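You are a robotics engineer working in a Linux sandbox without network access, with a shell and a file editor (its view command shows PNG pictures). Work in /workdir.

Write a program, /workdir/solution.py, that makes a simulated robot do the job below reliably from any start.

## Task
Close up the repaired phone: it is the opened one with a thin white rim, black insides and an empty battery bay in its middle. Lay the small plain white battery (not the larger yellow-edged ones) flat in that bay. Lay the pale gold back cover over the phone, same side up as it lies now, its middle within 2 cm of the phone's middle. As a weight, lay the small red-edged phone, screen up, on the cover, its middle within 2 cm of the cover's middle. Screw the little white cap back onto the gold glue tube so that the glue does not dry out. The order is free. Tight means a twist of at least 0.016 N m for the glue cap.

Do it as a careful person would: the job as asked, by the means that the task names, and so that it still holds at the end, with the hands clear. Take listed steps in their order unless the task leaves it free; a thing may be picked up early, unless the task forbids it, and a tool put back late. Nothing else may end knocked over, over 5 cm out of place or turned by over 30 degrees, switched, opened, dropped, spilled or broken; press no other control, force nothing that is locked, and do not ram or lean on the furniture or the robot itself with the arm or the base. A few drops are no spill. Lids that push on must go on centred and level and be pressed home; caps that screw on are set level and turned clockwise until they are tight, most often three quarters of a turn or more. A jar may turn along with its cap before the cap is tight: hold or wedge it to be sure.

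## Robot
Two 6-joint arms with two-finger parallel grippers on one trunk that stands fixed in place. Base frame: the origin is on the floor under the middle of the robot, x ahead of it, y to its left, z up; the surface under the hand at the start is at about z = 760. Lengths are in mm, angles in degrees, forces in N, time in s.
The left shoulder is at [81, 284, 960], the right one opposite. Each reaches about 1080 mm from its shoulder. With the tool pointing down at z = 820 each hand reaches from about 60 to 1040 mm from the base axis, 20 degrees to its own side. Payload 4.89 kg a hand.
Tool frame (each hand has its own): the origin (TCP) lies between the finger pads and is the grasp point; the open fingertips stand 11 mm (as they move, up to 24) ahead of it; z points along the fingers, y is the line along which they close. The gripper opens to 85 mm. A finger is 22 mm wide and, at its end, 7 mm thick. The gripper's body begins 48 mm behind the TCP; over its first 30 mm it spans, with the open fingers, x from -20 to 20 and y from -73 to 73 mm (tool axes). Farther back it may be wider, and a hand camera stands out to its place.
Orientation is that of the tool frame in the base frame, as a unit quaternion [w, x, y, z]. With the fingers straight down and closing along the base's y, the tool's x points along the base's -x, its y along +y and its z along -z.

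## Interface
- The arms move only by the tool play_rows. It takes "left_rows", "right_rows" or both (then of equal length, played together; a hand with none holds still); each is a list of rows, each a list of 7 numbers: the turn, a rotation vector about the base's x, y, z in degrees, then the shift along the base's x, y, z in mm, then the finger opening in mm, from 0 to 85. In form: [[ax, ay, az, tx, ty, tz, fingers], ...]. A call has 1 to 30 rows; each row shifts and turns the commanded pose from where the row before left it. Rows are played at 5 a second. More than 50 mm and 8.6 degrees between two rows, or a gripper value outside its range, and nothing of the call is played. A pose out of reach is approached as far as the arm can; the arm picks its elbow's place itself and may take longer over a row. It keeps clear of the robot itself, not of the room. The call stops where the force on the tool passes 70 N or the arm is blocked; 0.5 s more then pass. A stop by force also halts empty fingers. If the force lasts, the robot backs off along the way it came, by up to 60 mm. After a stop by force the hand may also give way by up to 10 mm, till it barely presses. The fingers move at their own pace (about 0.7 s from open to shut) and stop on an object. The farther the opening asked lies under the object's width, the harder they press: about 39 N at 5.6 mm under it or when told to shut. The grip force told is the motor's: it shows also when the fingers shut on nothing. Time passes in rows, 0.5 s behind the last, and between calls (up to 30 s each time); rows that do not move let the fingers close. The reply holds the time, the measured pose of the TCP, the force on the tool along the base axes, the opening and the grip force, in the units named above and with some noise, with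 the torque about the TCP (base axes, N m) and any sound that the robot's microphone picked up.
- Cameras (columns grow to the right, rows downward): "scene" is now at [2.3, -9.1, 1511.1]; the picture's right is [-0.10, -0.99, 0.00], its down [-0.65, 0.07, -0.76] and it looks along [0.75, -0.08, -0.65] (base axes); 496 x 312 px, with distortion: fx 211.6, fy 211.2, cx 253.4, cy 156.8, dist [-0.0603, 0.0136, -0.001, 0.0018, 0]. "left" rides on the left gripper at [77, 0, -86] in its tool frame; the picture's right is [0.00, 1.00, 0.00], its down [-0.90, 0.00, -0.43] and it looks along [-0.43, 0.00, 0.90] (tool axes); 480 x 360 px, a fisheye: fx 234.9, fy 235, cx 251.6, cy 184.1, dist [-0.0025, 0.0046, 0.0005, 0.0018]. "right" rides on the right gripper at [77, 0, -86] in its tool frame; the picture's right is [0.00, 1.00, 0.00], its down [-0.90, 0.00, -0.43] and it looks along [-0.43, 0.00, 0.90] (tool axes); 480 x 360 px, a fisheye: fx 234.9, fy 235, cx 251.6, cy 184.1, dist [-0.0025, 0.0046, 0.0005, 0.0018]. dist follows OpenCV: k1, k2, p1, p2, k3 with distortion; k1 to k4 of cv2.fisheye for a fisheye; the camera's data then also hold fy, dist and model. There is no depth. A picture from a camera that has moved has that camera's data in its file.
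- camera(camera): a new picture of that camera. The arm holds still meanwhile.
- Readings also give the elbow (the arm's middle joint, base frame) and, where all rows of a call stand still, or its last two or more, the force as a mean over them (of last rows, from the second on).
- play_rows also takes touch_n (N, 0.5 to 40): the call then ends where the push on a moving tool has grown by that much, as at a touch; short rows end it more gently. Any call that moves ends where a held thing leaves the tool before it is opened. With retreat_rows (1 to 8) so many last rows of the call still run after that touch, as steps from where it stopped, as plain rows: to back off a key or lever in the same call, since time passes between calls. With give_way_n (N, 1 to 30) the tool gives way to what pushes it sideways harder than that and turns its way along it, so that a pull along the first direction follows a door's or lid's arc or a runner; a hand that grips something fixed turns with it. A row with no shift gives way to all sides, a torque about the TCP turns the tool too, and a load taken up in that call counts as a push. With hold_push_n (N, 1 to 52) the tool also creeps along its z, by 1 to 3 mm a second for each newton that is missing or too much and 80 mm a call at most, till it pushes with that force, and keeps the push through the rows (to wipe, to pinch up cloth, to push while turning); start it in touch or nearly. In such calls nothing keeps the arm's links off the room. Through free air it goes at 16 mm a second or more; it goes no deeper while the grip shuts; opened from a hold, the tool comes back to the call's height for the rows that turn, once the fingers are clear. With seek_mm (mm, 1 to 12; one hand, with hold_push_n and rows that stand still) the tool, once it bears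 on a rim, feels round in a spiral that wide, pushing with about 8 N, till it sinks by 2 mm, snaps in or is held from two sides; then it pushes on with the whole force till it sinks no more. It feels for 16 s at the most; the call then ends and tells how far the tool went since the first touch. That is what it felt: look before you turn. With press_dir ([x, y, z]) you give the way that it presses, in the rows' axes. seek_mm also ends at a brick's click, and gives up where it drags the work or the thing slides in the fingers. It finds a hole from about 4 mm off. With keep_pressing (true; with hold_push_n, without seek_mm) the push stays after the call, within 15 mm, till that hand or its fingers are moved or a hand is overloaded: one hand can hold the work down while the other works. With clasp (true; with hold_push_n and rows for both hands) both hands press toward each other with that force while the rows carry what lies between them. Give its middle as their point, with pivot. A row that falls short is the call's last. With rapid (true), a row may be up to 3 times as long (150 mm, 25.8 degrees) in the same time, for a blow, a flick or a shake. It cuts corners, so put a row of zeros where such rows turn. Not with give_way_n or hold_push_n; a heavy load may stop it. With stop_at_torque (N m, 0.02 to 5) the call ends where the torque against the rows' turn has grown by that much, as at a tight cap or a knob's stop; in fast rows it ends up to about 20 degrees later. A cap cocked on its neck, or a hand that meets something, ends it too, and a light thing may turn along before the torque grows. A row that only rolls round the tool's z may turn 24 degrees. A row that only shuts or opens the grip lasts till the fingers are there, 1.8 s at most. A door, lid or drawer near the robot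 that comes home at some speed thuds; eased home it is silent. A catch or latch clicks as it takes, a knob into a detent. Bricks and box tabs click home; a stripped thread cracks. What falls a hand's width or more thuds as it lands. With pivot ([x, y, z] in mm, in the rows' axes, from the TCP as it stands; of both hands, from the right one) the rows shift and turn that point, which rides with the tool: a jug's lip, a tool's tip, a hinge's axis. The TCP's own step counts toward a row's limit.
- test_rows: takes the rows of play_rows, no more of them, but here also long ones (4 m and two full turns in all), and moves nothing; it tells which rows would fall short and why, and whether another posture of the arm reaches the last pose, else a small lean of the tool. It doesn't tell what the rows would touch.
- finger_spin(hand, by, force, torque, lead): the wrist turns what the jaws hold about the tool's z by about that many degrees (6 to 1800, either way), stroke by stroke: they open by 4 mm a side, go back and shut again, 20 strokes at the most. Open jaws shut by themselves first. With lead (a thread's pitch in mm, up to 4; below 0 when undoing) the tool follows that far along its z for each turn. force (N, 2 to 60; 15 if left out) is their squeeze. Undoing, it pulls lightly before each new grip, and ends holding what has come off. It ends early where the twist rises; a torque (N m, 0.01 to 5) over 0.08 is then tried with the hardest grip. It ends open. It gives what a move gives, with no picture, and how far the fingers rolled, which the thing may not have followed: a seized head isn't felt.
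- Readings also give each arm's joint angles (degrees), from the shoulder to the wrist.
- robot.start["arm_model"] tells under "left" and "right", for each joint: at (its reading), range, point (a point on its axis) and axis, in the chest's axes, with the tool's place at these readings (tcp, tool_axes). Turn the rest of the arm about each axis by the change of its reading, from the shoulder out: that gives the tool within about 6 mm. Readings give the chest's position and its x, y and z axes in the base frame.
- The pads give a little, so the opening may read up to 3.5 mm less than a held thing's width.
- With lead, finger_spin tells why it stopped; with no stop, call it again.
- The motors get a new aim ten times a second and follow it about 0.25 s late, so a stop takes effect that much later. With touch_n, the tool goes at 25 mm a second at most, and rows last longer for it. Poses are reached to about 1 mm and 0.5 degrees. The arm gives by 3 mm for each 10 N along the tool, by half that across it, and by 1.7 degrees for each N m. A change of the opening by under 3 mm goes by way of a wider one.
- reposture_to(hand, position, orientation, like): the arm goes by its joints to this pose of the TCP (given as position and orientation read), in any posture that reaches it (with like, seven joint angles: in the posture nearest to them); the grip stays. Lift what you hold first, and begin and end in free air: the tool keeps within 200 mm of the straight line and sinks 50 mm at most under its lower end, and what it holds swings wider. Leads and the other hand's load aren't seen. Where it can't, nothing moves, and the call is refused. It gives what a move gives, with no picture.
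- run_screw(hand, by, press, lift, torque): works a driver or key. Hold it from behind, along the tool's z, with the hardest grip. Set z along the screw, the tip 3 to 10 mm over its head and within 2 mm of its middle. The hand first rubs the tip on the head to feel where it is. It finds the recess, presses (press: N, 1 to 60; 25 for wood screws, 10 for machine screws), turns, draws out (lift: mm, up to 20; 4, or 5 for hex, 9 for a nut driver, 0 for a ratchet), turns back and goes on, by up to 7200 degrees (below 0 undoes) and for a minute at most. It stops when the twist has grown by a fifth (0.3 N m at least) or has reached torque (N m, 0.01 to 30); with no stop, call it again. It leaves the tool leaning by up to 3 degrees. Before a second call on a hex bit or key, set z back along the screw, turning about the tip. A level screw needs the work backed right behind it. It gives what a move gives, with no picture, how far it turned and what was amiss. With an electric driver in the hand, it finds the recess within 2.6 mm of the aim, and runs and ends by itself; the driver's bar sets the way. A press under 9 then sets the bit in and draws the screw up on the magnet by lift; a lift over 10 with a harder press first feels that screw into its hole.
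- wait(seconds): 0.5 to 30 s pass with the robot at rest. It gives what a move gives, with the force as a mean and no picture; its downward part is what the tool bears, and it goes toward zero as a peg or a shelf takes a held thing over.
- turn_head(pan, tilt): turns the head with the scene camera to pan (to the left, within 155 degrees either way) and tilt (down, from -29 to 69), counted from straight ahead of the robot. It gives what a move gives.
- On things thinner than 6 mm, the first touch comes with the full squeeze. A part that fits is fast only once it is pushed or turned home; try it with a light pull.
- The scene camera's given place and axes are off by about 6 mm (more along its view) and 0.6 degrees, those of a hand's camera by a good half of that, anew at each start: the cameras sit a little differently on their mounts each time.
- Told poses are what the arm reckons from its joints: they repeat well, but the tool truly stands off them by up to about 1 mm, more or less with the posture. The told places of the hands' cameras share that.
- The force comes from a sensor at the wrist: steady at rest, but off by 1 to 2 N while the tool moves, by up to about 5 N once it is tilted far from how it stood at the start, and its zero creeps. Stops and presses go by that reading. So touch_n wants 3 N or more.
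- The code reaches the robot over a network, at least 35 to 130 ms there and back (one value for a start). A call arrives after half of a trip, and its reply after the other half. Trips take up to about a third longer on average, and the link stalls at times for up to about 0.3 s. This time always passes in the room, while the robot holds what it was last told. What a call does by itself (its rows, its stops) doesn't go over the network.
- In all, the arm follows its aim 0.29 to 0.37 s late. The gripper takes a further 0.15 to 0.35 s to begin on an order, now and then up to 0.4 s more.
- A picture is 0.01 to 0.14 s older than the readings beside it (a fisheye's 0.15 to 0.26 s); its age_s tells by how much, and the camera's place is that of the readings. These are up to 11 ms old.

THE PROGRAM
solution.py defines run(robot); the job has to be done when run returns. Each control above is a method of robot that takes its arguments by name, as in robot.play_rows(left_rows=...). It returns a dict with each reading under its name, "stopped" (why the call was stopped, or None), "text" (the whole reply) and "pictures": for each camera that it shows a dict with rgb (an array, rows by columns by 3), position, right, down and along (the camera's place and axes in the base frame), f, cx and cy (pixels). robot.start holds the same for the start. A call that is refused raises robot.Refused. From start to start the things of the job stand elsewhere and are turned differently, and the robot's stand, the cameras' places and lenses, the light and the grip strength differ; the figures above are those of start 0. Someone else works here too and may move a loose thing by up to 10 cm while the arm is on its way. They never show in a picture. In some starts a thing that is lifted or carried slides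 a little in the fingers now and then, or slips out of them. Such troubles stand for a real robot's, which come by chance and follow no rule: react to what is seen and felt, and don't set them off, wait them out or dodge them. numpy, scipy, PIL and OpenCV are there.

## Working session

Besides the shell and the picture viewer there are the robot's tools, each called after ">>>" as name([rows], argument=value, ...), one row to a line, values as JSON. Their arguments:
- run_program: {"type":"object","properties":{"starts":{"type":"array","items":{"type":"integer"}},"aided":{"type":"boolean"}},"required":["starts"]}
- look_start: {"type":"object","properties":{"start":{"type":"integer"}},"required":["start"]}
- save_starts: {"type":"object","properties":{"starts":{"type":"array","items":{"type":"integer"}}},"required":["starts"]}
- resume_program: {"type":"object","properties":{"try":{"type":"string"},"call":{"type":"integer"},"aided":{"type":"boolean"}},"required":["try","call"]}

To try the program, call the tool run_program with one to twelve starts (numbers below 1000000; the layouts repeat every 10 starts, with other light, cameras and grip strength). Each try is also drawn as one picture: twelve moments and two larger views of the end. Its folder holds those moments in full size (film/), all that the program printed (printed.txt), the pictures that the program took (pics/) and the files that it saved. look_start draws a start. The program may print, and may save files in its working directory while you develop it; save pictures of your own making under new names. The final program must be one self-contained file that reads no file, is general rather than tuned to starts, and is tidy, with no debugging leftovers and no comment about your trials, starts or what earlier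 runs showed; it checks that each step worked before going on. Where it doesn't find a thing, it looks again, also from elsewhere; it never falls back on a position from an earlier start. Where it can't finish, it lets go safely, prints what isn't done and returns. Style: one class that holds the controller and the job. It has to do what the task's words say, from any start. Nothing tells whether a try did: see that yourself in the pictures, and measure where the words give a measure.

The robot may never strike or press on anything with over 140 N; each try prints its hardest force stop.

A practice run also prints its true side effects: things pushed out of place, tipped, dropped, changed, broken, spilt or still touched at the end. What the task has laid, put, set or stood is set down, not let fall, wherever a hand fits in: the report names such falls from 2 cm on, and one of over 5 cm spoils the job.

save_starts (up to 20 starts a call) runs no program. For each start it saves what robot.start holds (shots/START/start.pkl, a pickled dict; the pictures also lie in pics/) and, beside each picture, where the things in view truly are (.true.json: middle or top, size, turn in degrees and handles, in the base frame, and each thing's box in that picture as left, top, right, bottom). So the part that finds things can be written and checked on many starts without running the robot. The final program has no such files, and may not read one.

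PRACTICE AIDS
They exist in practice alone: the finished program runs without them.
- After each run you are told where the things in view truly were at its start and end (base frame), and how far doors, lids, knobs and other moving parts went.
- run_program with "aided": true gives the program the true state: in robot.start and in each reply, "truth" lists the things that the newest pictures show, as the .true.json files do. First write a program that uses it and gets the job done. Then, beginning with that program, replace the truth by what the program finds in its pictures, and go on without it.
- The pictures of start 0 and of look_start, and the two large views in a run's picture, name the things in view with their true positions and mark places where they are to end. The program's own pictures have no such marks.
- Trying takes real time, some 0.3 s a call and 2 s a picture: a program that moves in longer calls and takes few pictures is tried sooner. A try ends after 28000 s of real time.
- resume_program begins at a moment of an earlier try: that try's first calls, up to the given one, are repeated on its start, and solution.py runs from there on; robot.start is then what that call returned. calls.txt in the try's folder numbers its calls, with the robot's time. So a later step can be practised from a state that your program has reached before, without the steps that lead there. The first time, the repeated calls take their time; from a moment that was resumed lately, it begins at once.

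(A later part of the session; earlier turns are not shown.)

```bash
cd /workdir; sed -n 1,420p src/p2.py
```

```text
# ------------------------------------------------------------------------------ arms and grasps

SIDES = {'left': 1, 'right': -1}
OTHER = {'left': 'right', 'right': 'left'}

# spare: the reach that is left; swing and roll: the first and last joints' angles; bulges: the
# places where the forearm, wrist and hand stand out the most.
Arm = namedtuple('Arm', 'spare swing roll bulges')


def yaw_of(tool):
    return heading(tool[:3, 1]) - 90.0


def arm_at(hand, tool):
    """How an arm stands at a tool pose."""
    side, shoulder = SIDES[hand], np.array([60.0, 420.0 * SIDES[hand], 960.0])
    wrist = tool[:3, 3] - 242 * tool[:3, 2] - shoulder
    swing = heading(wrist) + side * np.degrees(np.arcsin(134 / max(134, np.hypot(*wrist[:2]))))
    ahead, across = pose(yaw=swing)[:3, :2].T
    link = unit(np.cross(tool[:3, 2], across))
    forearm = wrist - 100 * link
    bulges = np.vstack([shoulder + forearm + 127 * side * across, shoulder + wrist,
                        apply(tool, [(50, 0, -86), (0, 15, -60), (0, -15, -60)])])
    spare = 817 - np.hypot(forearm @ ahead, forearm[2])
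    return Arm(spare, swing, heading(-link @ tool[:3, :3]), bulges)


def spin_between(hand, start, goal):
    """The change of yaw between two tool poses, the way round that the wrist's range allows."""
    before, after = arm_at(hand, start), arm_at(hand, goal)
    rough = after.swing + after.roll - before.swing - before.roll
    return rough + wrap(yaw_of(goal) - yaw_of(start) - rough)


def poses_between(hand, start, goal, step):
    """The tool poses, one row apart, that lead straight from one pose to another."""
    leans = [Rotation.from_matrix((pose(yaw=-yaw_of(tool)) @ tool)[:3, :3]) for tool in (start, goal)]
    spin, bend = spin_between(hand, start, goal), (leans[1] * leans[0].inv()).as_rotvec(degrees=True)
    shift = goal[:3, 3] - start[:3, 3]
    count = int(max(np.linalg.norm(shift) / step, (abs(spin) + np.linalg.norm(bend)) / 8)) + 1
    lean = nudge(np.r_[0, 0, 0, leans[0].as_rotvec(degrees=True)])
    return [pose(start[:3, 3] + share * shift, yaw_of(start) + share * spin)
            @ nudge(np.r_[0, 0, 0, share * bend]) @ lean for share in np.linspace(0, 1, count + 1)]


def row_between(start, goal):
    turn = Rotation.from_matrix(goal[:3, :3] @ start[:3, :3].T).as_rotvec(degrees=True)
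    return np.r_[turn, goal[:3, 3] - start[:3, 3]]


def raised(frame, height):
    return shifted(frame, UP * max(0.0, height - frame[2, 3]))


def corners(thing, frame):
    return apply(frame, [np.multiply(thing.size, (x, y, z))
                         for x in (-0.5, 0.5) for y in (-0.5, 0.5) for z in (0, 1)])


def filling(thing, frame, margin):
    """A grid of points through a thing that keeps a margin from its sides."""
    shares = np.linspace(-0.5, 0.5, 9)
    size = np.subtract(thing.size, (2 * margin, 2 * margin, 0))
    return apply(frame, np.array(list(product(shares, shares, (0, 1)))) * size)


def top_at(thing, frame, points):
    """The height of a thing's top over or under some points; 0 where they are over 2 mm beside it."""
    back = np.linalg.inv(frame)
    start, down = apply(back, points), 1e-9 - back[:3, 2]
    bounds = np.add(thing.size, (4, 4, 0)) * np.array([[(-0.5, -0.5, 0)], [(0.5, 0.5, 1)]])
    near, far = np.sort((bounds - start) / down, axis=0)
    depth = near.max(axis=1)
    middle, half, deep = thing.hollow
    inside = (np.abs(start[:, :2] + depth[:, None] * down[:2] - middle) < np.subtract(half, 2)).all(axis=1)
    return np.where(depth < far.min(axis=1), points[:, 2] - depth - deep * inside, 0.0)


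def steadied(frame):
    """A pose, made level if its tilt is too slight for the cameras to tell."""
    return levelled(frame) if tilt(frame) < 5 else frame


def finger_sweep(tool, grasp):
    """Points that the fingers' ends pass over while they shut."""
    return apply(tool, [(x, side * y, fingertip(grasp.width)) for x in (-11, 0, 11) for side in (-1, 1)
                        for y in np.linspace(grasp.width / 2, grasp.opening / 2 + 8, 6)])


# tool: the hand's pose in the thing's frame; width: the thing's there; opening and shut: what the
# fingers are told before and after; tips: how high they end over the surface; play: how much higher
# they would still hold; cost: less is better.
Grasp = namedtuple('Grasp', 'tool width opening shut tips play cost')


def pinches(yaws, places, leans, width, gaps, shut, tips, play, cost=0.0):
    """Grasps from above, at places along a thing. The first place, lean and gap are the best."""
    found = []
    for yaw, place, lean, gap in product(yaws, places, leans, gaps):
        along = place * (-1 if yaw == 180 else 1) - 7 * np.sign(lean)  # a leaning finger grips with a corner
        end = downward((along, 0, tips + 11 * abs(np.sin(np.radians(lean)))), pitch=lean)
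        found.append(Grasp(pose(yaw=yaw) @ end @ pose(-UP * fingertip(width)), width, width + gap, shut, tips,
                           play, cost + abs(place - places[0]) / 2 + abs(lean) + (gaps[0] - gap) / 2))
    return found


def grasps(thing, frame):
    """The ways to take hold of a thing that rests at a pose."""
    leans = (0, 15, -15, 25, -25)
    if thing is BATTERY:
        return (pinches((0, 180), (0, -9, 9, -18, 18), leans, 58, (16, 8), 50, 0.3, 2.5)
                + pinches((90, -90), (0, -9, 9, -18, 18), leans, 64, (16, 8), 56, 0.3, 2.5, cost=6))
    if thing is COVER:
        return pinches((0, 180), (0, -12, 12, -24, 24, -40, 40), leans, 73, (12, 7), 65, 0.8, 3.5)
    if thing is RED_PHONE:  # its power key is on one side, 20 mm ahead of the middle
        return pinches((0, 180), (-4, -12, -20, -28), leans, 62, (16, 8), 54, 2.0, 6.5)
    from_rest = np.linalg.inv(lie_of(thing, frame)[0])
    if thing is TUBE:
        found = pinches((180,), (10,), (0,), 22, (24, 14), 17, 0.5, 8.0)
    elif tilt(frame) < 45:
        found = pinches(range(0, 360, 30), (0,), (0,), 10, (26, 14), 6, 7.0, 8.0)
    else:  # a lying cap is taken aslant, so that it can be stood up with the hand aslant the other way
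        found = [grasp for yaws, lean, cost in (((0,), 55, 0), ((0, 180), 0, 60))
                 for grasp in pinches(yaws, (2.5 if lean else -3,), (lean,), 10, (26, 14), 6, 0.5, 4.0, cost)]
    return [grasp._replace(tool=from_rest @ grasp.tool) for grasp in found]


# -------------------------------------------------------------------------------------- the job

class Trouble(Exception):
    """A step did not work. The job goes on from what the cameras show afterwards."""


class Slip(Trouble):
    """Something has slipped out of the fingers."""


Hold = namedtuple('Hold', 'thing inside grasp')  # inside: the thing's pose in the tool frame

THINGS = {thing.name: thing for thing in (OPENED_PHONE, BATTERY, COVER, RED_PHONE, TUBE, CAP)}
SEATS = {BATTERY.name: (OPENED_PHONE, pose((*OPENED_PHONE.hollow[0], 4))),  # on what and where it belongs
         COVER.name: (OPENED_PHONE, pose((0, 0, 7.5))),
         RED_PHONE.name: (COVER, pose((0, 0, 1)))}
FINGERTIPS = Thing('fingertips', (22, 56, 0), [], None)
NECK = pose((30, 0, 9), pitch=90)  # the closed cap in the tube's frame
MIDDLE = {'left': (620, 220), 'right': (620, -80)}  # of each hand's part of the table
BETWEEN = (590, 0)  # where both hands get at a thing from any side
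SWEEP = {'left': ((560, 140), (860, 140), (880, 350), (560, 350)),
         'right': ((560, -220), (800, -220), (780, -40), (560, -40))}
MAT = 12.0  # the work mat's thickness
HOVER = 72.0  # the height of an empty hand's way over the table
SURE, LIKELY = 0.6, 0.45  # scores at which a thing counts as found at once, and for want of better


class Job:
    """Finds the things with the hand cameras, stacks the phone's parts and caps the glue tube."""

    def __init__(self, robot):
        self.robot = robot
        self.readings = dict(robot.start)
        self.grip = {hand: 85.0 for hand in SIDES}
        self.mount = {hand: np.eye(4) for hand in SIDES}
        self.held, self.parked = {}, set()
        self.table = 760.0
        self.curtain = self.table_edge = self.mat_edge = None
        self.margin = 72.0  # what the arms' bulges keep from the curtain
        self.overview = []  # the latest pictures from high up
        self.closeups, self.aim = [], None  # pictures from close by since the last move, and of which spot
        self.places = {}  # where each thing that is not held was last, by name; later ones may lie on top
        self.known = set()  # names of the things that were seen from close by
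        self.fallen = []  # parts of the phone that have slipped and have not been seen since
        self.missed = {}  # tool poses at which a thing could not be grasped, by name
        self.pushed = set()  # the sides from which the battery was pushed toward its bay
        self.tube_home = None
        self.battery_in = self.cap_tight = False

    # ----- moving

    def tool(self, hand):
        w, x, y, z = self.readings[hand + '_orientation']
        out = pose(self.readings[hand + '_position'])
        out[:3, :3] = Rotation.from_quat((x, y, z, w)).as_matrix()
        return out

    def held_pose(self, hand):
        return self.tool(hand) @ self.held[hand].inside

    def clearance(self, hand, tool):
        """How much more room than it needs an arm has to the curtain."""
        if self.curtain is None:
            return np.inf
        return -apply(np.linalg.inv(self.curtain), arm_at(hand, tool).bulges)[:, 0].max() - self.margin

    def reaches(self, hand, *tools):
        arms = [arm_at(hand, tool) for tool in tools]
        return (all(6 < arm.spare < 580 and abs(arm.roll) < 170 for arm in arms)
                and all(arm.bulges[:2, 2].min() > self.table + 80 for arm in arms)
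                and all(self.clearance(hand, tool) > 0 for tool in tools))

    def drawn_in(self, hand, tool):
        """A tool pose, drawn toward the middle of the hand's part of the table till the arm has room."""
        way = np.r_[MIDDLE[hand] - tool[:2, 3], 0.0]
        tools = [shifted(tool, share * way) for share in np.linspace(0, 1, 16)]
        return next((tool for tool in tools if self.reaches(hand, tool)), tools[-1])

    def call(self, control, **arguments):
        """Use one of the robot's controls and see that nothing was lost. Gives why it stopped."""
        try:
            self.readings.update(control(**arguments))
        except self.robot.Refused as refusal:
            raise Trouble(f'a move was refused: {refusal}') from None
        stopped = self.readings['stopped'] or ''
        if 'left the tool' in stopped:
            self.readings.update(self.robot.wait(seconds=1.5))
        lost = [hand for hand in self.held if self.readings[hand + '_gripper_force'] < 1.5]
        for hand in lost:
            frame, thing = self.held_pose(hand), self.held.pop(hand).thing
            self.places[thing.name] = pose((*frame[:2, 3], self.table), heading(frame[:3, 0]))
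            if thing.name in SEATS:
                self.fallen.append(thing)
        if lost:
            raise Slip(f'the {thing.name} slipped out of the fingers')
        if 'left the tool' in stopped:
            raise Slip('something slid in the fingers')
        return stopped

    def play(self, hand, steps, **options):
        rows = [[*map(float, step), float(self.grip[hand])] for step in steps]
        self.parked.discard(hand)
        self.closeups = []
        for i in range(0, len(rows), 30):
            stopped = self.call(self.robot.play_rows, **{hand + '_rows': rows[i:i + 30]}, **options)
            if stopped:
                return stopped
        return ''

    def move(self, hand, *goals, step=40.0, within=3.0):
        """Go through free air by way of these tool poses, and come to rest at the last."""
        def miss(goal):
            error = relative(goal, self.tool(hand))
            turn = np.degrees(Rotation.from_matrix(error[:3, :3]).magnitude())
            return max(np.linalg.norm(error[:3, 3]), turn)

        for rest in (1, 2, 3):
            if max(map(miss, goals)) < within:
                return
            way = [self.tool(hand), *goals]
            way[1:] = [tool for a, b in zip(way, way[1:]) for tool in poses_between(hand, a, b, step)[1:]]
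            stopped = self.play(hand, [*map(row_between, way, way[1:])] + [np.zeros(6)] * rest)
            if 'blocked' in stopped and self.clearance(hand, self.tool(hand)) < 20:
                self.margin += 15
            if stopped:
                raise Trouble(f'the {hand} hand was stopped: {stopped}')
            goals = goals[-1:]
        if miss(goals[0]) > 3.0:
            raise Trouble(f'the {hand} hand cannot get to its pose')

    def cross(self, hand, goal, height):
        """Go up to a height, across, and down to the goal, with a bend where the curtain is near."""
        ends = raised(self.tool(hand), height), raised(goal, height)
        lack = -min(self.clearance(hand, tool) for tool in poses_between(hand, *ends, 40))
        bend = [shifted(tool, -1.5 * lack * self.curtain[:3, 0]) for tool in ends] if lack > 2 else []
        self.move(hand, ends[0], *bend, ends[1], goal)

    def travel(self, hand, goal, height=None):
        """Go to a pose at a safe height, with the other hand out of the way."""
        if OTHER[hand] not in self.held:
            self.park(OTHER[hand])
        self.cross(hand, goal, self.table + HOVER if height is None else height)

    def park(self, hand):
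        if hand not in self.parked:
            self.move(hand, raised(self.tool(hand), self.table + HOVER))
            self.grip[hand] = 85.0
            self.cross(hand, self.drawn_in(hand, downward((520, 400 * SIDES[hand], self.table + 260))), 0)
            self.parked.add(hand)

    def fingers(self, hand, opening):
        self.grip[hand] = opening
        self.play(hand, [np.zeros(6)] * 3)

    def lower(self, hand, depth, normal=UP):
        """Go slowly down till the hand touches something. Tells whether it did."""
        count = int(abs(depth) / 1.2) + 1
        return bool(self.play(hand, [(0, 0, 0, *-normal * depth / count)] * count, touch_n=3))

    # ----- what lies where

    def others(self, thing, above=True, below=True):
        """The things that may lie above or below this one, with their poses."""
        names = list(self.places)
        index = names.index(thing.name) if thing.name in names else len(names)
        return [(THINGS[name], self.places[name]) for name in names[:index] * below + names[index + 1:] * above]

    def covers(self, thing):
        return self.others(thing, below=False)

    def ground(self, points, things):
        """The height of the table, the mat or the highest of some (thing, pose) at each of the points."""
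        on_mat = apply(np.linalg.inv(self.mat_edge), points)[:, 0] > 0
        return np.max([self.table + MAT * on_mat] + [top_at(*placed, points) for placed in things], axis=0)

    def support(self, thing, frame):
        """The height at which a thing would lie flat at about this pose."""
        return self.ground(filling(thing, frame, 5), self.others(thing, above=False)).max()

    def lies_on(self, thing, base):
        """Whether one thing lay at least partly on another when they were seen last."""
        return any(upper is thing and top_at(base, self.places[base.name], filling(thing, frame, 2)).any()
                   for upper, frame in self.covers(base))

    def free_spots(self, thing, near):
        """Poses for a thing at a spot of the cloth where it has room, turned every way."""
        taken = np.vstack([filling(*placed, 0) for placed in self.others(thing)] + [np.zeros(3)])[:, :2]
        need = np.hypot(*thing.size[:2]) / 2 + 55
        best = max(product(self.table_edge[0, 3] + np.arange(110, 291, 30), range(-220, 201, 35)),
                   key=lambda spot: min(need, np.linalg.norm(taken - spot, axis=1).min())
                   - 0.05 * np.linalg.norm(np.subtract(spot, near[:2])))
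        return [pose((*best, self.table), yaw) for yaw in range(0, 360, 45)]

    # ----- seeing

    def view(self, hand):
        picture = self.robot.camera(camera=hand)['pictures'][hand]
        view = make_view(picture, self.tool(hand), self.readings[hand + '_opening'])
        return view._replace(eye=view.eye @ self.mount[hand])

    def view_from(self, hand, tool):
        self.travel(hand, self.drawn_in(hand, tool))
        return self.view(hand)

    def view_of(self, hand, spot, distance, yaw, pitch):
        """A picture with a spot in its middle; at a pitch of 25 the camera looks straight down."""
        turn = downward((0, 0, 0), yaw, pitch)
        return self.view_from(hand, shifted(turn, spot - apply(turn, CAMERA_AT + distance * CAMERA_ALONG)))

    def calibrate(self, hand):
        """Find how a hand's camera truly sits, and the table's height. Gives the pictures as taken."""
        views, spot = [], np.array([*MIDDLE[hand], self.table])
        self.mount[hand] = np.eye(4)
        for turn in (0, 40):
            views += [self.view_of(hand, spot, distance, yaw + turn, pitch) for distance, yaw, pitch in
                      ((260, 80, 0), (260, 0, 0), (260, 0, 25), (260, -80, 0), (200, -40, -10))]
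            mount, level, agreed = calibrate(views, spot, self.table, 10.0)
            if agreed >= 60:
                self.mount[hand], self.table = mount, level
                self.overview += [view._replace(eye=view.eye @ mount) for view in views]
                return views
        raise Trouble(f'the {hand} camera could not be calibrated')

    def find_borders(self):
        """Find the work mat, the curtain on the left and the table's near edge: the red cloth ends there."""
        spot, borders = np.array([*MIDDLE['left'], self.table]), [None] * 3
        for x, height, yaw in ((-120, 300, 0), (-160, 380, 20), (-60, 380, -20), (-120, 240, 0)):
            view = self.view_from('left', downward(spot + (x, 20, height), yaw))
            borders = [cloth_border(view, spot, 90 * i) if border is None else border
                       for i, border in enumerate(borders)]
            if all(border is not None for border in borders):
                self.mat_edge, self.curtain, self.table_edge = borders
                return
        raise Trouble("the cloth's borders were not found")

    def feel_table(self, hand):
        """The table's height as the fingertips feel it at a free spot."""
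        spot = self.free_spots(FINGERTIPS, MIDDLE[hand])[0][:3, 3]
        self.grip[hand] = 40.0
        self.travel(hand, downward(spot + UP * (fingertip(40) + 24)))
        if not self.lower(hand, 34):
            raise Trouble('the table was not felt')
        return self.tool(hand)[2, 3] - fingertip(40)

    def sweep(self, hand, yaw=0.0):
        """Take pictures of this hand's part of the table."""
        self.overview += [self.view_from(hand, downward((x, y, self.table + 170), yaw)) for x, y in SWEEP[hand]]

    def levels(self, thing):
        """The heights at which a thing may rest, the likeliest first."""
        if thing is OPENED_PHONE:
            return self.table + MAT, self.table
        return self.table, self.table + MAT + 5

    def candidates(self, thing, views, levels):
        """Likely poses of a thing in pictures from high up, the best first."""
        found, ranked, best = [], [], []
        for view, level in product(views, levels):
            centre = on_level(view, view.lens[1] - (0, 40), self.table)
            found += [(score, guess, view) for score, guess in search(view, thing, level, centre, 200, 2)
                      if in_sight(view, corners(thing, guess)).all()]
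        for score, guess, view in sorted(found, key=SCORE, reverse=True)[:16]:
            frame, met = fit([view], thing, guess, FLAT)
            colours = [zone_score(v, thing, frame) for v in views if in_sight(v, corners(thing, frame)).all()]
            ranked.append((score * met * np.mean(colours or 0.0), frame))
        for score, frame in sorted(ranked, key=SCORE, reverse=True):
            if score > 0.2 and all(apart(frame, other) > 30 for other in best):
                best.append(frame)
        return best[:3]

    def look_closely(self, spot, turn):
        """Two pictures of a spot from close by, with the hand turned by about `turn` from now."""
        if self.closeups and not turn and np.linalg.norm(spot - self.aim) < 25:
            return self.closeups
        options, views = [], []
        for hand, yaw, pitch in product(SIDES, range(0, 360, 20), (0, -25)):
            tools = [downward(spot, yaw, pitch) @ pose((x, y, -HOVER)) for x, y in ((-45, 30), (-20, -30))]
            if self.reaches(hand, *tools):
                crosses = SIDES[hand] * (spot[1] + 115) < 0
                spin = abs(spin_between(hand, self.tool(hand), tools[0]))
                options.append((abs(spin - turn) + 400 * crosses + 10 * abs(pitch), hand, tools))
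        if options:
            _, hand, tools = min(options, key=SCORE)
            self.travel(hand, tools[0])
            self.grip[hand] = 85.0
            for tool in tools:
                self.move(hand, tool)
                views.append(self.view(hand))
        self.closeups, self.aim = views, spot
        return views
```

```bash
cd /workdir; sed -n 421,900p src/p2.py
```

```text
    def inspect(self, thing, guess):
        """Look for a thing from close by, if need be twice. Gives a score and its pose.

        A thing that was seen before is the likelier the nearer it is to where it was.
        """
        best = 0.0, guess
        for turn in (0, 100):
            views = self.look_closely(np.r_[guess[:2, 3], max(self.table, corners(thing, guess)[:, 2].min())], turn)
            if not views:
                break
            score, frame = recognise(views, thing, guess, self.levels(thing),
                                     lambda frame: self.support(thing, frame), self.covers(thing))
            if thing.name in self.known:
                score += np.interp(apart(frame, self.places[thing.name]), (4, 8, 130, 200), (0.15, 0, 0, -0.1))
            best = max(best, (min(score, SURE) if apart(frame, guess) > 30 else score, frame), key=SCORE)
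            if best[0] > SURE:
                break
            guess = frame if score > 0.3 else guess
        return best

    def guesses(self, thing):
        """Places to look at for a thing: where it was, then round about there, then all over the table."""
        if thing.name in self.places:
            last = self.places[thing.name]
            yield last
            hand, spot = 'left' if last[1, 3] > -115 else 'right', np.r_[last[:2, 3], self.table]
            views = [self.view_of(hand, spot, 260, yaw, 10) for yaw in (-45, 45)]
            yield from self.candidates(thing, views, self.levels(thing))
        for yaw in (40, -40):
            self.overview = []
            for hand in SIDES:
                self.sweep(hand, yaw)
            yield from self.candidates(thing, self.overview, self.levels(thing))

    def find(self, thing):
        score, frame = 0.0, None
        for guess in self.guesses(thing):
            score, frame = max((score, frame), self.inspect(thing, guess), key=SCORE)
            if score > SURE:
                break
        if score < LIKELY:
            raise Trouble(f'the {thing.name} was not found')
        self.places[thing.name] = frame
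        self.known.add(thing.name)
        return frame

    def survey(self):
        """Calibrate the cameras by sight and touch, and see roughly where the things are."""
        self.overview, views, levels = [], {}, []
        for hand in SIDES:
            views[hand] = self.calibrate(hand)
            if hand == 'left':
                self.find_borders()
            self.sweep(hand)
        for thing in THINGS.values():
            for frame in self.candidates(thing, self.overview, self.levels(thing)[:1])[:1]:
                self.places[thing.name] = frame
        for hand in reversed(SIDES):
            level = self.feel_table(hand)
            if abs(level - self.table) < 3.5:
                self.mount[hand] = calibrate(views[hand], MIDDLE[hand], level, 0.0)[0]
                levels.append(level)
        self.table = float(np.mean(levels or self.table))
        return True

    # ----- taking and laying things

    def least_rise(self, thing, take, grasp):
        """How far above a planned grasp the hand has to be for the shutting fingers to clear everything."""
        points = finger_sweep(take, grasp)
        return float(np.max(self.ground(points, self.others(thing)) - points[:, 2])) + 0.3

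    def grasp_cost(self, thing, frame, grasp):
        """A grasp is the worse where the fingers lack depth, stand at unlike heights or missed before."""
        take = frame @ grasp.tool
        rise = max(0.0, self.least_rise(thing, take, grasp))
        misses = sum(np.exp(-apart(take, tool) / 15) * abs(take[:3, 1] @ tool[:3, 1])
                     for tool in self.missed.get(thing.name, ()))
        return grasp.cost + 50 * rise / grasp.play + 100 * abs(take[2, 1]) + 40 * misses

    def plan(self, thing, frame, goals, hands=tuple(SIDES)):
        """The best hand, grasp and goal to bring a thing from its pose to one of the goals, or None."""
        best, least, frame = None, np.inf, steadied(frame)
        costed = [(self.grasp_cost(thing, frame, grasp), grasp) for grasp in grasps(thing, frame)]
        for (cost, grasp), hand, goal in product(sorted(costed, key=SCORE), hands, goals):
            if cost >= least:
                break
            take, lay = frame @ grasp.tool, goal @ grasp.tool
            if self.reaches(hand, take, lay, *(raised(tool, self.table + HOVER) for tool in (take, lay))):
                cost += (abs(spin_between(hand, take, lay)) + abs(arm_at(hand, take).roll)) / 50
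                cost += apart(take, self.tool(hand)) / 100 + max(0.0, 8 - self.clearance(hand, take))
                if cost < least:
                    best, least = (hand, grasp, goal), cost
        return best

    def feel_down(self, hand, thing, frame, grasp):
        """Bring the open fingers down beside a thing, feeling for what it rests on.

        Gives the tool pose at which to shut them, and how much higher than planned that is.
        """
        take, normal = frame @ grasp.tool, (frame @ np.linalg.inv(lie_of(thing, frame)[0]))[:3, 2]
        dip = grasp.tips - take[:3, 2] @ normal * (fingertip(grasp.width) - fingertip(grasp.opening))
        least = self.least_rise(thing, take, grasp)
        above = shifted(take, normal * (max(least, np.ptp(corners(thing, frame) @ normal)) + 7))
        self.travel(hand, raised(above, self.table + HOVER))
        self.grip[hand] = grasp.opening
        self.move(hand, above, step=20, within=0.7)
        touched = self.lower(hand, (self.tool(hand) - take)[:3, 3] @ normal + dip + 3.5, normal)
        felt = (self.tool(hand) - take)[:3, 3] @ normal + dip
        rise = max(felt, -1.5) if touched and felt > least - 2.5 else max(least, -2.0 * (normal[2] < 0.99))
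        return shifted(take, normal * rise), rise

    def pick(self, hand, thing, frame, grasp):
        """Take hold of a thing, after a last look at whether it still lies between the fingers."""
        take, rise = self.feel_down(hand, thing, steadied(frame), grasp)
        self.move(hand, take, within=0.5)
        seen, met = fit_about([self.view(hand)], thing, frame, (4, 4, 0.5, 0.5, 0.5, 3), 7, self.covers(thing))
        self.missed.setdefault(thing.name, []).append(take)
        if met < 0.4 or apart(seen, frame) > 4:
            raise Trouble(f'the {thing.name} is not where it was')
        if rise > grasp.play:
            raise Trouble(f'the fingers cannot get down beside the {thing.name}')
        self.move(hand, shifted(take, (*(seen - frame)[:2, 3], 0)), within=0.7)
        self.fingers(hand, grasp.shut)
        if abs(self.readings[hand + '_opening'] - grasp.width) > (grasp.width - grasp.shut) / 2:
            self.fingers(hand, grasp.opening)
            raise Trouble(f'the fingers missed the {thing.name}')
        inside = relative(self.tool(hand), steadied(seen))
        inside[1, 3] = np.linalg.inv(grasp.tool)[1, 3]  # shutting centres it between the fingers
        self.held[hand] = Hold(thing, inside, grasp)
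        del self.places[thing.name], self.missed[thing.name]

    def carry(self, hand, goal):
        """Bring a held thing to a pose, keeping it just over the other things."""
        thing, inside, _ = self.held[hand]
        tool = goal @ np.linalg.inv(inside)
        tops = [corners(*placed)[:, 2].max() for placed in self.others(thing)]
        hang = max(end[2, 3] - corners(thing, end @ inside)[:, 2].min() for end in (self.tool(hand), tool))
        self.travel(hand, tool, max(tops + [self.table + 21]) + 12 + hang)

    def check_hold(self, hand):
        """Measure how a held thing sits in the fingers. Gives the picture."""
        hold, view = self.held[hand], self.view(hand)
        if hold.thing is not CAP:
            lengthwise = abs(hold.inside[1, 1]) > 0.5
            slack = (4, 1, 3, 1, 4, 1) if lengthwise else (1, 4, 3, 4, 1, 1)
            frame, met = fit_about([view], hold.thing, self.held_pose(hand), slack, 7)
            if met < 0.4:
                raise Trouble(f'the {hold.thing.name} does not sit well in the fingers')
            self.held[hand] = hold._replace(inside=relative(view.tool, frame))
        return view

    def release(self, hand, depth):
        """Lower a held thing till it touches, let go of it and lift the hand off."""
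        self.lower(hand, depth)
        frame, (thing, _, grasp) = self.held_pose(hand), self.held.pop(hand)
        self.places[thing.name] = frame
        self.fingers(hand, min(85, grasp.width + 10))
        self.move(hand, shifted(self.tool(hand), UP * 25), step=10)

    def set_down(self, hand, goal):
        """Set a held thing down at a goal that it is just above."""
        tool = goal @ np.linalg.inv(self.held[hand].inside)
        self.move(hand, raised(tool, self.tool(hand)[2, 3]), shifted(tool, UP * 9), step=15, within=0.5)
        self.release(hand, 35)

    def bring(self, thing, goals, base=None):
        """Take a thing and lay it at one of the goals, or else where it can be taken anew from any side."""
        frame = self.places[thing.name]
        plan = self.plan(thing, frame, goals)
        if plan is None:
            rest = lie_of(thing, frame)[0]
            plan, base = self.plan(thing, frame, [spot @ rest for spot in self.free_spots(thing, BETWEEN)]), None
        if plan is None:
            raise Trouble(f'the {thing.name} is out of reach')
        hand, grasp, goal = plan
        self.pick(hand, thing, frame, grasp)
        self.lay(hand, goal, base)

    def lay(self, hand, goal, base=None):
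        """Carry a held thing to its goal and set it down; `base` is the thing that it is to lie on."""
        thing = self.held[hand].thing
        aside = 55 if thing is COVER and base is not None else 0  # from right above it hides the phone
        self.carry(hand, shifted(goal, (0, aside, 14)))
        view = self.check_hold(hand)
        if base is not None:
            before, covers = self.places[base.name], self.covers(base) + [(thing, self.held_pose(hand))]
            now, met = fit([view], base, before, (2, 2, 0.3, 0.3, 0.3, 1), covers, reach=3.0)
            if met < 0.35:
                raise Trouble(f'the {base.name} is not where it was')
            self.places[base.name] = now
            goal = levelled(now) @ relative(levelled(before), goal)
        self.set_down(hand, goal)

    def let_go(self):
        """Lay down whatever is held and lift the hands clear."""
        if apart(self.tool('left'), self.tool('right')) < 170:
            self.withdraw(min(SIDES, key=lambda hand: self.tool(hand)[2, 2]))
        for hand in sorted(self.held, key=lambda hand: self.held[hand].thing is TUBE):
            thing, inside, _ = self.held[hand]
            if thing is TUBE:
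                self.lay_tube(hand)
                continue
            tools = [spot @ lie_of(thing, self.held_pose(hand))[0] @ np.linalg.inv(inside)
                     for spot in self.free_spots(thing, self.tool(hand)[:3, 3])]
            tool = min(tools, key=lambda tool: abs(spin_between(hand, self.tool(hand), tool))
                       + 360 * (not self.reaches(hand, tool)))
            self.carry(hand, shifted(tool @ inside, UP * 14))
            self.set_down(hand, tool @ inside)
        for hand in SIDES:
            self.move(hand, raised(self.tool(hand), self.table + HOVER))

    # ----- the phone

    def seat(self, thing):
        base, frame = SEATS[thing.name]
        return levelled(self.places[base.name]) @ frame

    def seated(self, thing):
        """Whether the cover or the red phone was well in its place when it was seen last."""
        error = relative(self.seat(thing), self.places[thing.name])
        askew = abs(wrap(2 * heading(error[:3, 0]))) / 2
        return np.linalg.norm(error[:2, 3]) < 10 and abs(error[2, 3]) < 7 and askew < 10 and tilt(error) < 7

    def stack_up(self, thing):
        goals = [self.seat(thing) @ pose(yaw=yaw) for yaw in ((0,) if thing is BATTERY else (0, 180))]
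        self.bring(thing, goals, SEATS[thing.name][0])

    def set_aside(self, thing):
        self.bring(thing, self.free_spots(thing, self.places[thing.name][:3, 3]))

    def push_battery(self, side, wall, overhang, across):
        """With one finger just over the phone, push the battery off the rim on one side of its bay.

        Tells whether a hand could get there.
        """
        outward = self.seat(BATTERY) @ pose(yaw=side)
        height = OPENED_PHONE.hollow[2] + 1.5 + fingertip(85)
        ways = [[outward @ downward((x - 85 / 2, across, height), yaw) for x in (wall + overhang + 5, wall - 1.5)]
                for yaw in (90, -90)]
        options = [(abs(spin_between(hand, self.tool(hand), way[0])) + 400 * (hand == 'right'), hand, way)
                   for hand, way in product(SIDES, ways)
                   if self.reaches(hand, *way, raised(way[0], self.table + HOVER))]
        if not options:
            return False
        self.pushed.add(side)
        _, hand, (start, end) = min(options, key=SCORE)
        self.travel(hand, raised(start, self.table + HOVER))
        self.grip[hand] = 85.0
        self.move(hand, shifted(start, UP * 12), step=20, within=0.7)
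        rise = self.tool(hand)[2, 3] - start[2, 3] + 1.2 if self.lower(hand, 15) else 0.0
        if rise > 2.5:
            raise Trouble('the finger cannot get down beside the battery')
        self.move(hand, shifted(start, UP * rise), within=0.5)
        self.move(hand, shifted(end, UP * rise), step=2.0, within=0.7)
        self.move(hand, shifted(end, UP * 25), step=10)
        return True

    def fit_battery(self):
        """Check that the battery lies flat in its bay, or work toward that. Tells whether it did."""
        self.find(OPENED_PHONE)
        error = relative(self.seat(BATTERY), self.find(BATTERY))
        askew, sides = abs(heading(error[:3, 0])), []
        for side, wall in zip((0, 90, 180, 270), OPENED_PHONE.hollow[1] * 2):
            points = corners(BATTERY, pose(yaw=-side) @ error)
            reach, across = points[points[:, 0].argmax(), :2]
            across = np.interp(askew, (2, 5), (points[:, 1].mean(), 0.55 * across))
            sides.append((reach - wall - (1.3 if side in self.pushed else -0.3), side, wall, reach - wall, across))
        near = np.abs(error[:2, 3]).max() < 26 and askew < 25 and tilt(error) < 9
        if near and max(sides)[0] < 0:
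            return True
        if not (near and self.push_battery(*max(sides)[1:])):
            self.pushed.clear()
            self.stack_up(BATTERY)
        return False

    def close_phone(self):
        """Check the stack and mend its lowest fault. Tells whether there was none."""
        while self.fallen:
            self.find(self.fallen.pop())
        if self.lies_on(RED_PHONE, COVER) or self.lies_on(RED_PHONE, OPENED_PHONE):
            self.find(RED_PHONE)
            score, frame = self.inspect(COVER, self.places[COVER.name]) if self.battery_in else (0, None)
            if score > LIKELY:
                self.places[COVER.name] = frame
            if score <= LIKELY or not self.seated(COVER):
                self.set_aside(RED_PHONE)
            elif self.seated(RED_PHONE):
                return True
            else:
                self.stack_up(RED_PHONE)
        elif self.lies_on(COVER, OPENED_PHONE):
            self.find(COVER)
            if not self.battery_in:
                self.set_aside(COVER)
            elif self.seated(COVER):
                self.find(RED_PHONE)
                self.stack_up(RED_PHONE)
            else:
                self.stack_up(COVER)
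        else:
            self.battery_in = False
            self.battery_in = self.fit_battery()
            if self.battery_in:
                self.find(COVER)
                self.stack_up(COVER)
        return False

    # ----- the glue

    def stand_tube(self, hand):
        """Hold the tube upright, well inside the table, with the hand pointing back toward the robot."""
        at, yaw = np.array([self.table_edge[0, 3] + 175, 50 * SIDES[hand], self.table + 100]), 50 * SIDES[hand]
        self.carry(hand, downward(at - UP * 55, yaw) @ self.held[hand].inside)
        self.check_hold(hand)
        tool = downward(at, yaw, 90)
        axis = (tool @ self.held[hand].inside)[:3, 0]
        tool[:3, :3] = Rotation.from_rotvec(np.cross(axis, UP)).as_matrix() @ tool[:3, :3]
        self.move(hand, tool)
        self.check_hold(hand)

    def lay_tube(self, hand):
        """Lay the held tube back where it came from."""
        tool = self.tool(hand)
        if tool[2, 2] > -0.8:
            self.move(hand, downward((*tool[:2, 3], self.table + 55), yaw_of(tool)))
        goal = self.tube_home @ lie_of(TUBE, self.held_pose(hand))[0]
        self.carry(hand, shifted(goal, UP * 14))
        self.set_down(hand, goal)

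    def withdraw(self, hand):
        """Lift a hand off the upright tube and take it aside."""
        if hand not in self.held:
            self.fingers(hand, 30)
        self.move(hand, raised(self.tool(hand), self.table + 195), step=15)
        self.move(hand, downward((540, 280 * SIDES[hand], self.tool(hand)[2, 3]), 90))

    def find_neck(self, hand, holder, yaw):
        """Where the rim of the closed cap belongs on the upright tube, seen from above."""
        guess, views = pose((self.held_pose(holder) @ NECK)[:3, 3]), []
        above = downward(guess[:3, 3] + UP * 58, yaw)
        self.move(hand, downward((*self.tool(hand)[:2, 3], above[2, 3]), yaw))
        for x in (-70, -40):
            self.move(hand, above @ pose((x, 0, 0)))
            views.append(self.view(hand))
        tip = NOZZLE if hand in self.held else CAP
        neck, met = fit_about(views, tip, guess, (4, 4, 1, 0.3, 0.3, 0.3), 4)
        if met < 0.4:
            raise Trouble(f'the {tip.name} was not found on the upright tube')
        return pose(neck[:3, 3])

    def seat_cap(self, hand, closed):
        """Lower the held cap over the nozzle. If it stands on the needle, try a little to the side."""
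        for offset in ((0, 0), (2, 0), (-2, 0), (0, 2), (0, -2), (4, 0), (-4, 0)):
            self.move(hand, shifted(closed @ pose((*offset, 0)), UP * 26), step=15, within=0.4)
            if self.lower(hand, 32) and self.tool(hand)[2, 3] < closed[2, 3] + 9:
                return
            self.move(hand, raised(self.tool(hand), closed[2, 3] + 26), step=10)
        raise Trouble('the cap does not go onto the neck')

    def grip_cap(self, hand, closed):
        """Take hold of the cap that sits on the upright tube."""
        self.grip[hand] = 30.0
        self.move(hand, shifted(closed, UP * 26), step=15, within=0.4)
        if self.lower(hand, 24):
            raise Trouble('the fingers cannot get down beside the glue cap')
        self.fingers(hand, 6)
        if self.readings[hand + '_opening'] < 8:
            raise Trouble('the fingers missed the glue cap')

    def tighten(self, hand, holder):
        """Start the cap on its thread, then turn it till it stands still against the twist twice in a row.

        The tube is held much harder than the cap, so that it cannot turn along.
        """
        self.fingers(holder, 12)
        self.play(hand, [(0, 0, -8, 0, 0, 0)] * 23, hold_push_n=2.5)
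        self.held.pop(hand, None)
        self.places.pop(CAP.name, None)
        stands = 0
        for _ in range(8):
            stopped = self.call(self.robot.finger_spin, hand=hand, by=540, force=10, torque=0.03, lead=1)
            stands = stands + 1 if 'twist' in stopped and abs(self.readings['fingers rolled']) < 15 else 0
            if stands == 2:
                self.cap_tight = True
                return
        raise Trouble('the cap does not get tight')

    def turn_tube(self, hand, holder):
        """Turn the upright tube half round by its cap, so that its label is on top when it lies again."""
        self.fingers(hand, 20)
        self.move(hand, self.tool(hand) @ pose(yaw=arm_at(hand, self.tool(hand)).roll - 90), within=0.5)
        self.fingers(hand, 6)
        grasp = grasps(TUBE, pose())[0]
        self.held = {hand: Hold(TUBE, relative(self.tool(hand), self.held_pose(holder)), grasp)}
        self.fingers(holder, grasp.opening)
        self.move(hand, self.tool(hand) @ pose(yaw=180), within=1.0)
        self.move(holder, self.held_pose(hand) @ grasp.tool @ pose((0, 0, 1.5)), step=5, within=0.7)
        self.fingers(holder, grasp.shut)
        self.held = {holder: Hold(TUBE, relative(self.tool(holder), self.held_pose(hand)), grasp)}

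    def screw_on(self, hand, holder, on_back):
        """With the tube upright in one hand, close it with the other."""
        yaw = yaw_of(self.tool(holder)) + 130
        neck = self.find_neck(hand, holder, yaw)
        if hand in self.held:
            closed = downward((0, 0, 0), yaw)
            self.seat_cap(hand, shifted(closed, (neck - closed @ self.held[hand].inside)[:3, 3]))
        else:
            self.grip_cap(hand, neck @ pose(yaw=yaw) @ grasps(CAP, neck)[0].tool)
        if not self.cap_tight:
            self.tighten(hand, holder)
        if on_back:
            self.turn_tube(hand, holder)
        self.withdraw(hand)

    def is_capped(self, tube):
        """Whether the cap is seen on the neck of the lying tube."""
        views = self.look_closely(np.r_[tube[:2, 3], self.table], 0)
        cap, met = fit(views, CAP, tube @ NECK, (2, 2, 1, 3, 3, 3), reach=3.0)
        return met * np.mean([zone_score(view, CAP_ON_TUBE, cap) for view in views]) > 0.3

    def return_tube(self):
        """Check that the tube lies where it was taken from, or bring it there. Tells whether it did."""
        tube, home = self.find(TUBE), self.tube_home
        if home is None or (apart(tube, home) < 20 and angle_between(tube[:3, 0], home[:3, 0]) < 18):
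            return True
        self.bring(TUBE, [home @ lie_of(TUBE, tube)[0]])
        return False

    def close_glue(self):
        """Check that the tube is closed and lies as it did, or work toward that. Tells whether it did."""
        tube = self.find(TUBE)
        on_back, capped = tilt(tube) > 90, self.is_capped(tube)
        self.cap_tight &= capped
        if self.cap_tight and not on_back:
            return self.return_tube()
        home = self.tube_home
        if home is None:
            home = pose((*tube[:2, 3], self.table), heading(tube[:3, 0]))
        goals = [home @ lie_of(TUBE, tube)[0]]
        plan = self.plan(TUBE, tube, goals, ['left']) or self.plan(TUBE, tube, goals, ['right'])
        if plan is None:
            self.tube_home = home
            self.bring(TUBE, goals)
            return False
        holder, hand = plan[0], OTHER[plan[0]]
        if not capped and not self.take_cap(hand):
            return False
        self.pick(holder, TUBE, tube, plan[1])
        self.tube_home = home
        self.stand_tube(holder)
        self.screw_on(hand, holder, on_back)
        self.lay_tube(holder)
        return False

    def take_cap(self, hand):
        """Take the cap and hold it ready, or first stand it where this hand can. Tells whether it is held."""
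        cap, x = self.find(CAP), self.table_edge[0, 3] + 200
        ready = [pose((x, 260 * SIDES[hand], self.table + 33), yaw) for yaw in range(0, 360, 30)]
        plan = self.plan(CAP, cap, ready, [hand]) if tilt(cap) < 45 else None
        if plan is None:
            self.bring(CAP, self.free_spots(CAP, BETWEEN if tilt(cap) < 45 else cap[:3, 3]))
            return False
        self.pick(hand, CAP, cap, plan[1])
        self.carry(hand, plan[2])
        return True

    # ----- all of it

    def rest(self):
        for hand in SIDES:
            self.park(hand)
        return True

    def recover(self):
        """Get the hands empty and clear. If nothing else works, set things down where the hands are."""
        for attempt in range(6):
            try:
```

```bash
cd /workdir; sed -n 895,940p src/p2.py; cat dev/t9.py; cat dev/faults.py; cat dev/lg.py; cat dev/t4.py; cat dev/wrap.py; cat dev/build.sh; ls runs | tail -40 | tr '\n' ' '
```

```text
        return True

    def recover(self):
        """Get the hands empty and clear. If nothing else works, set things down where the hands are."""
        for attempt in range(6):
            try:
                for hand in list(self.held) if attempt >= 3 else ():
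                    self.release(hand, 200)
                return self.let_go()
            except Trouble as trouble:
                print(f'While letting go, {trouble}.')

    def achieve(self, step):
        """Repeat a step, each time with empty hands, till it tells that its aim is met."""
        troubles = Counter()
        for _ in range(60):
            try:
                if self.held:
                    self.let_go()
                if step():
                    return True
            except (Trouble, ValueError) as trouble:  # the latter from a fit that has nothing to go by
                print(f'{str(trouble).capitalize()}.')
                self.recover()
                troubles[str(trouble)] += not isinstance(trouble, Slip)
                if troubles[str(trouble)] == 5:
                    break
        return False

    def run(self):
        stacked = capped = False
        if self.achieve(self.survey):
            stacked = self.achieve(self.close_phone)
            capped = self.achieve(self.close_glue)
            if not capped:
                self.achieve(self.return_tube)
            stacked = self.achieve(self.close_phone)
        self.achieve(self.rest)
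        undone = ['closing and weighting the phone'] * (not stacked) + ['capping the glue tube'] * (not capped)
        print(f'Not done: {"; ".join(undone)}.' if undone else 'All done.')


def run(robot):
    Job(robot).run()
from lg import *
V,z,log=load('021_start6'); vs=[V[i] for i in (282,284,286,288)]
pickle.dump([(V.d[i],V.m[V.d[i][3]]) for i in (282,284,286,288)],open('side.pkl','wb'))
res=[]
for r in range(-180,180,30):
    g=pose((729,-142,768.5),96)@pose(roll=r)@pose((0,0,-9))
    f,met=fit(vs,TUBE,g,(8,8,8,30,10,10)); f,met=fit(vs,TUBE,f,(8,8,8,30,10,10),reach=3)
    print(r,round(met,2),short(f),apply(f,(22,0,9))); res.append((met,f))
f=max(res,key=SCORE)[1]
out([overlay(v,TUBE,f,4,pad=25) for v in vs],2)
def SETUP(job):
    rng = np.random.default_rng(int(np.asarray(job.robot.start['pictures']['scene']['rgb'], np.int64).sum()))
    left = {BATTERY.name: 2, COVER.name: 1, RED_PHONE.name: 1}
    set_down, screw_on = job.set_down, job.screw_on
    def bad_set_down(hand, goal):
        name = job.held[hand].thing.name
        if left.get(name) and goal[2, 3] > job.table + 10:
            left[name] -= 1
            a = rng.uniform(0, 2 * np.pi)
            r, yaw = {BATTERY.name: (rng.uniform(3, 24), rng.choice([0, 1]) * rng.uniform(-22, 22)), COVER.name: (rng.uniform(12, 22), rng.uniform(-20, 20)), RED_PHONE.name: (rng.uniform(12, 22), rng.uniform(-15, 15))}[name]
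            off = pose((r * np.cos(a), r * np.sin(a), 2), yaw)
            print('FAULT', name, short(off)[:4]); dbg('FAULT', name, short(off)[:4])
            goal = goal @ off
        set_down(hand, goal)
    turned = []
    def bad_screw_on(hand, holder, on_back):
        if not turned:
            on_back = True
        screw_on(hand, holder, on_back)
        turned.append(1)
    job.set_down, job.screw_on = bad_set_down, bad_screw_on
    job.run()
import sys,os,pickle; sys.path[:0]=['/workdir/dev','/workdir/src']
import numpy as np
exec(open('/workdir/src/p1.py').read()+open('/workdir/src/p2.py').read())
from show import grid
np.set_printoptions(precision=1,suppress=True,linewidth=200)
def short(f): return np.r_[f[:3,3],Rotation.from_matrix(f[:3,:3]).as_euler('ZYX',degrees=True)]
def toolof(rd,h):
    w,x,y,z=rd[h+'_orientation']; o=pose(rd[h+'_position']); o[:3,:3]=Rotation.from_quat((x,y,z,w)).as_matrix(); return o
class Lazy:
    def __init__(s): s.d={}; s.m={}
    def __contains__(s,i): return i in s.d
    def __iter__(s): return iter(s.d)
    def tool(s,i): return s.d[i][1]
    def raw(s,i): return make_view(*s.d[i][:3])
    def __getitem__(s,i):
        v=s.raw(i); return v._replace(eye=v.eye@s.m[s.d[i][3]])
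def load(run,calfrom=None):
    """views by call number, table height"""
    log=pickle.load(open(f'/workdir/runs/{run}/log.pkl','rb')); rd={}; V=Lazy()
    for i,(name,kw,rep) in enumerate(log):
        if isinstance(rep,str): continue
        if name=='camera':
            h=kw['camera']; V.d[i]=(rep['pictures'][h],toolof(rd,h),rd[h+'_opening'],h)
        else: rd.update(rep)
    c=f'/workdir/runs/{calfrom or run}/cal.pkl'
    if os.path.exists(c): C=pickle.load(open(c,'rb'))
    else:
        C={h:calibrate([V.raw(i) for i in [i for i in V if V.d[i][3]==h][:5]],(620,y),760.3,0.3) for h,y in (('right',-80),('left',220))}; pickle.dump(C,open(c,'wb'))
    V.m={h:C[h][0] for h in C}
    return V,np.mean([c[1] for c in C.values()]),log
def overlay(v,thing,frame,sc=4,covers=(),pad=12):
    pts,n,tg,st=find_edges(v,thing.edges,frame,covers,1.0); px=project(v,apply(frame,pts))
    lo=np.maximum(px.min(0)-pad,0).astype(int); hi=(px.max(0)+pad).astype(int)
    im=cv2.resize(v.rgb[lo[1]:hi[1],lo[0]:hi[0]],None,fx=sc,fy=sc,interpolation=cv2.INTER_CUBIC).clip(0,255).astype(np.uint8)[...,::-1].copy()
    for p,t,s in zip(px,tg,st):
        a=tuple(((p-lo+.5)*sc).astype(int)); b=tuple(((t-lo+.5)*sc).astype(int))
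        cv2.circle(im,a,1,(0,255,0) if s>0.03 else (255,0,255),-1)
        if s>0.03: cv2.line(im,a,b,(255,255,0),1)
    return im
def pic(v,sc=1,label=''):
    im=cv2.resize(v.rgb,None,fx=sc,fy=sc,interpolation=cv2.INTER_CUBIC).clip(0,255).astype(np.uint8)[...,::-1].copy(); cv2.putText(im,str(label),(4,16),0,.6,(255,255,0),2); return im
def out(ims,cols): cv2.imwrite('/workdir/dev/v.png',grid(ims,cols))
if __name__=='__main__':
    V,z,log=load(sys.argv[1]); idx=eval(sys.argv[2]); idx=[i for i in idx if i in V]
    out([pic(V[i],float(sys.argv[3]),i) for i in idx],int(sys.argv[4]))
from lg import *
rows=pickle.load(open('tubes.pkl','rb')); ims=[]
def vs(views): return [make_view(*d[:3])._replace(eye=make_view(*d[:3]).eye@m) for d,m in views]
res=[]
for k,(run,i,views,s,p,capped,t) in enumerate(rows):
    V=vs(views)
    f,met=fit(V,CAP,p@NECK,(2,2,1,3,3,3),reach=3.0)
    pts=apply(f,np.array([(x,y,z) for x in (-2.5,2.5) for y in (-2.5,2.5) for z in (3,7,11,15,19)],float))
    sh=np.mean([likeness(sample(v.colour,project(v,pts)),'pale').mean() for v in V])
    res.append((capped,round(met,2),round(float(sh),2),k))
for c in (0,1): print(c,[r[1:] for r in sorted(res) if r[0]==c])


# ======== DEV WRAPPER
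import pickle, time, traceback
np.set_printoptions(precision=1, suppress=True, linewidth=200)
DBG = []
def dbg(*a):
    DBG.append(' '.join(str(x) for x in a))
def short(f):
    r = Rotation.from_matrix(f[:3, :3]).as_euler('ZYX', degrees=True)
    return np.r_[f[:3, 3], r]
class Proxy:
    def __init__(s, robot):
        s.r = robot; s.start = robot.start; s.Refused = robot.Refused; s.log = [('start', {}, robot.start)]
    def __getattr__(s, name):
        f = getattr(s.r, name)
        def g(**kw):
            try: rep = f(**kw)
            except s.Refused as e:
                s.log.append((name, kw, str(e))); raise
            s.log.append((name, kw, rep))
            if 'leant' in rep.get('text', '') or 'struck' in rep.get('text', ''): dbg('  LEANT', [l for l in rep['text'].split('\n') if 'leant' in l or 'struck' in l])
            if rep.get('stopped') and 'as much as was asked' not in rep['stopped']: dbg(f'  [{len(s.log)-1}] t={rep.get("t")} {name}: {rep["stopped"][:90]}', rep.get('fingers rolled', ''))
            return rep
        return g
def trace(name, show):
    f = globals()[name]
    def g(*a, **k):
        out = f(*a, **k); dbg(show(out, *a, **k)); return out
    globals()[name] = g
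def tracem(name, show):
    f = getattr(Job, name)
    def g(self, *a, **k):
        try: out = f(self, *a, **k)
        except Trouble as t:
            dbg(f'[{len(self.robot.log)-1}] {name} TROUBLE {t}'); raise
        dbg(f'[{len(self.robot.log)-1}]', show(self, out, *a, **k)); return out
    setattr(Job, name, g)
trace('recognise', lambda o, v, th, *a: f'  recognise {th.name} {o[0]:.2f} {short(o[1])}')
trace('calibrate', lambda o, *a: f'  calibrate {short(o[0])} {o[1]:.1f} {o[2]}')
_fit = fit
def fit(views, thing, guess, slack, covers=(), reach=6.0):
    out = _fit(views, thing, guess, slack, covers, reach)
    import sys
    who = sys._getframe(1).f_code.co_name
    if who not in ('loose', 'flat', 'is_capped', 'recognise', 'candidates', '<genexpr>', '<listcomp>', 'fit_about'): dbg(f'  fit in {who} {thing.name} met {out[1]:.2f} d={short(relative(guess, out[0]))}')
    return out
trace('fit_about', lambda o, v, th, g, *a: f'  about {th.name} met {o[1]:.2f} d={short(relative(g, o[0]))}')
tracem('find_borders', lambda s, o: f'borders {short(s.mat_edge)[:4]} {short(s.curtain)[:4]} {short(s.table_edge)[:4]}')
tracem('pick', lambda s, o, h, th, f, g: f'picked {th.name} {h} {short(g.tool)} open {s.readings[h+"_opening"]} F {s.readings[h+"_gripper_force"]} tool {short(s.tool(h))}')
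tracem('lower', lambda s, o, h, d, *a: f'lower {d:.1f} {o} z={s.tool(h)[2,3]:.1f} tips={s.tool(h)[2,3]-fingertip(s.readings[h+"_opening"]):.1f} F={s.readings[h+"_force"]}')
tracem('set_down', lambda s, o, h, g: f'set down goal {short(g)}')
tracem('survey', lambda s, o: 'survey ' + ' '.join(f'{k}{short(v)[:4]}' for k, v in s.places.items()))
tracem('feel_table', lambda s, o, *a: f'table felt {o:.1f}')
tracem('find_neck', lambda s, o, *a: f'neck {o[:3,3]}')
def run(robot):
    p = Proxy(robot); t = time.process_time()
    job = Job(p)
    try:
        if 'SETUP' in globals(): SETUP(job)
        else: job.run()
    except Exception:
        print(traceback.format_exc()[-900:])
    print(f'calls {len(p.log)} t {job.readings["t"]} cpu {time.process_time()-t:.0f}')
    open('dbg.txt', 'w').write('\n'.join(DBG) + '\n')
    if not globals().get('REPLAY'): pickle.dump(p.log, open('log.pkl', 'wb'))
tracem('feel_down', lambda s, o, h, th, f, g: f'rise {o[1]:.1f} least {s.least_rise(th, f @ g.tool, g):.1f} opening {g.opening}')
tracem('push_battery', lambda s, o, *a: f'pushed {np.array(a)}')
#!/bin/bash
# build.sh final | dev [extra.py]
cd /workdir
if [ "$1" = final ]; then cat src/p1.py src/p2.py > solution.py; else cat src/p1.py src/p2.py dev/wrap.py $2 > solution.py; fi
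python3 -c "import ast;ast.parse(open('solution.py').read())" && wc -l solution.py
008_start0 009_start0 010_start20 010_start21 010_start22 010_start23 010_start24 010_start25 010_start26 010_start27 010_start28 010_start29 011_start0 012_start0 013_start0 014_start0 014_start2 014_start9 015_start32 015_start33 015_start34 015_start39 016_start21 016_start27 016_start32 016_start33 017_start27 018_start27 019_start0 019_start1 019_start2 019_start4 020_start0 020_start2 020_start5 020_start9 021_start3 021_start6 021_start7 021_start8 
```

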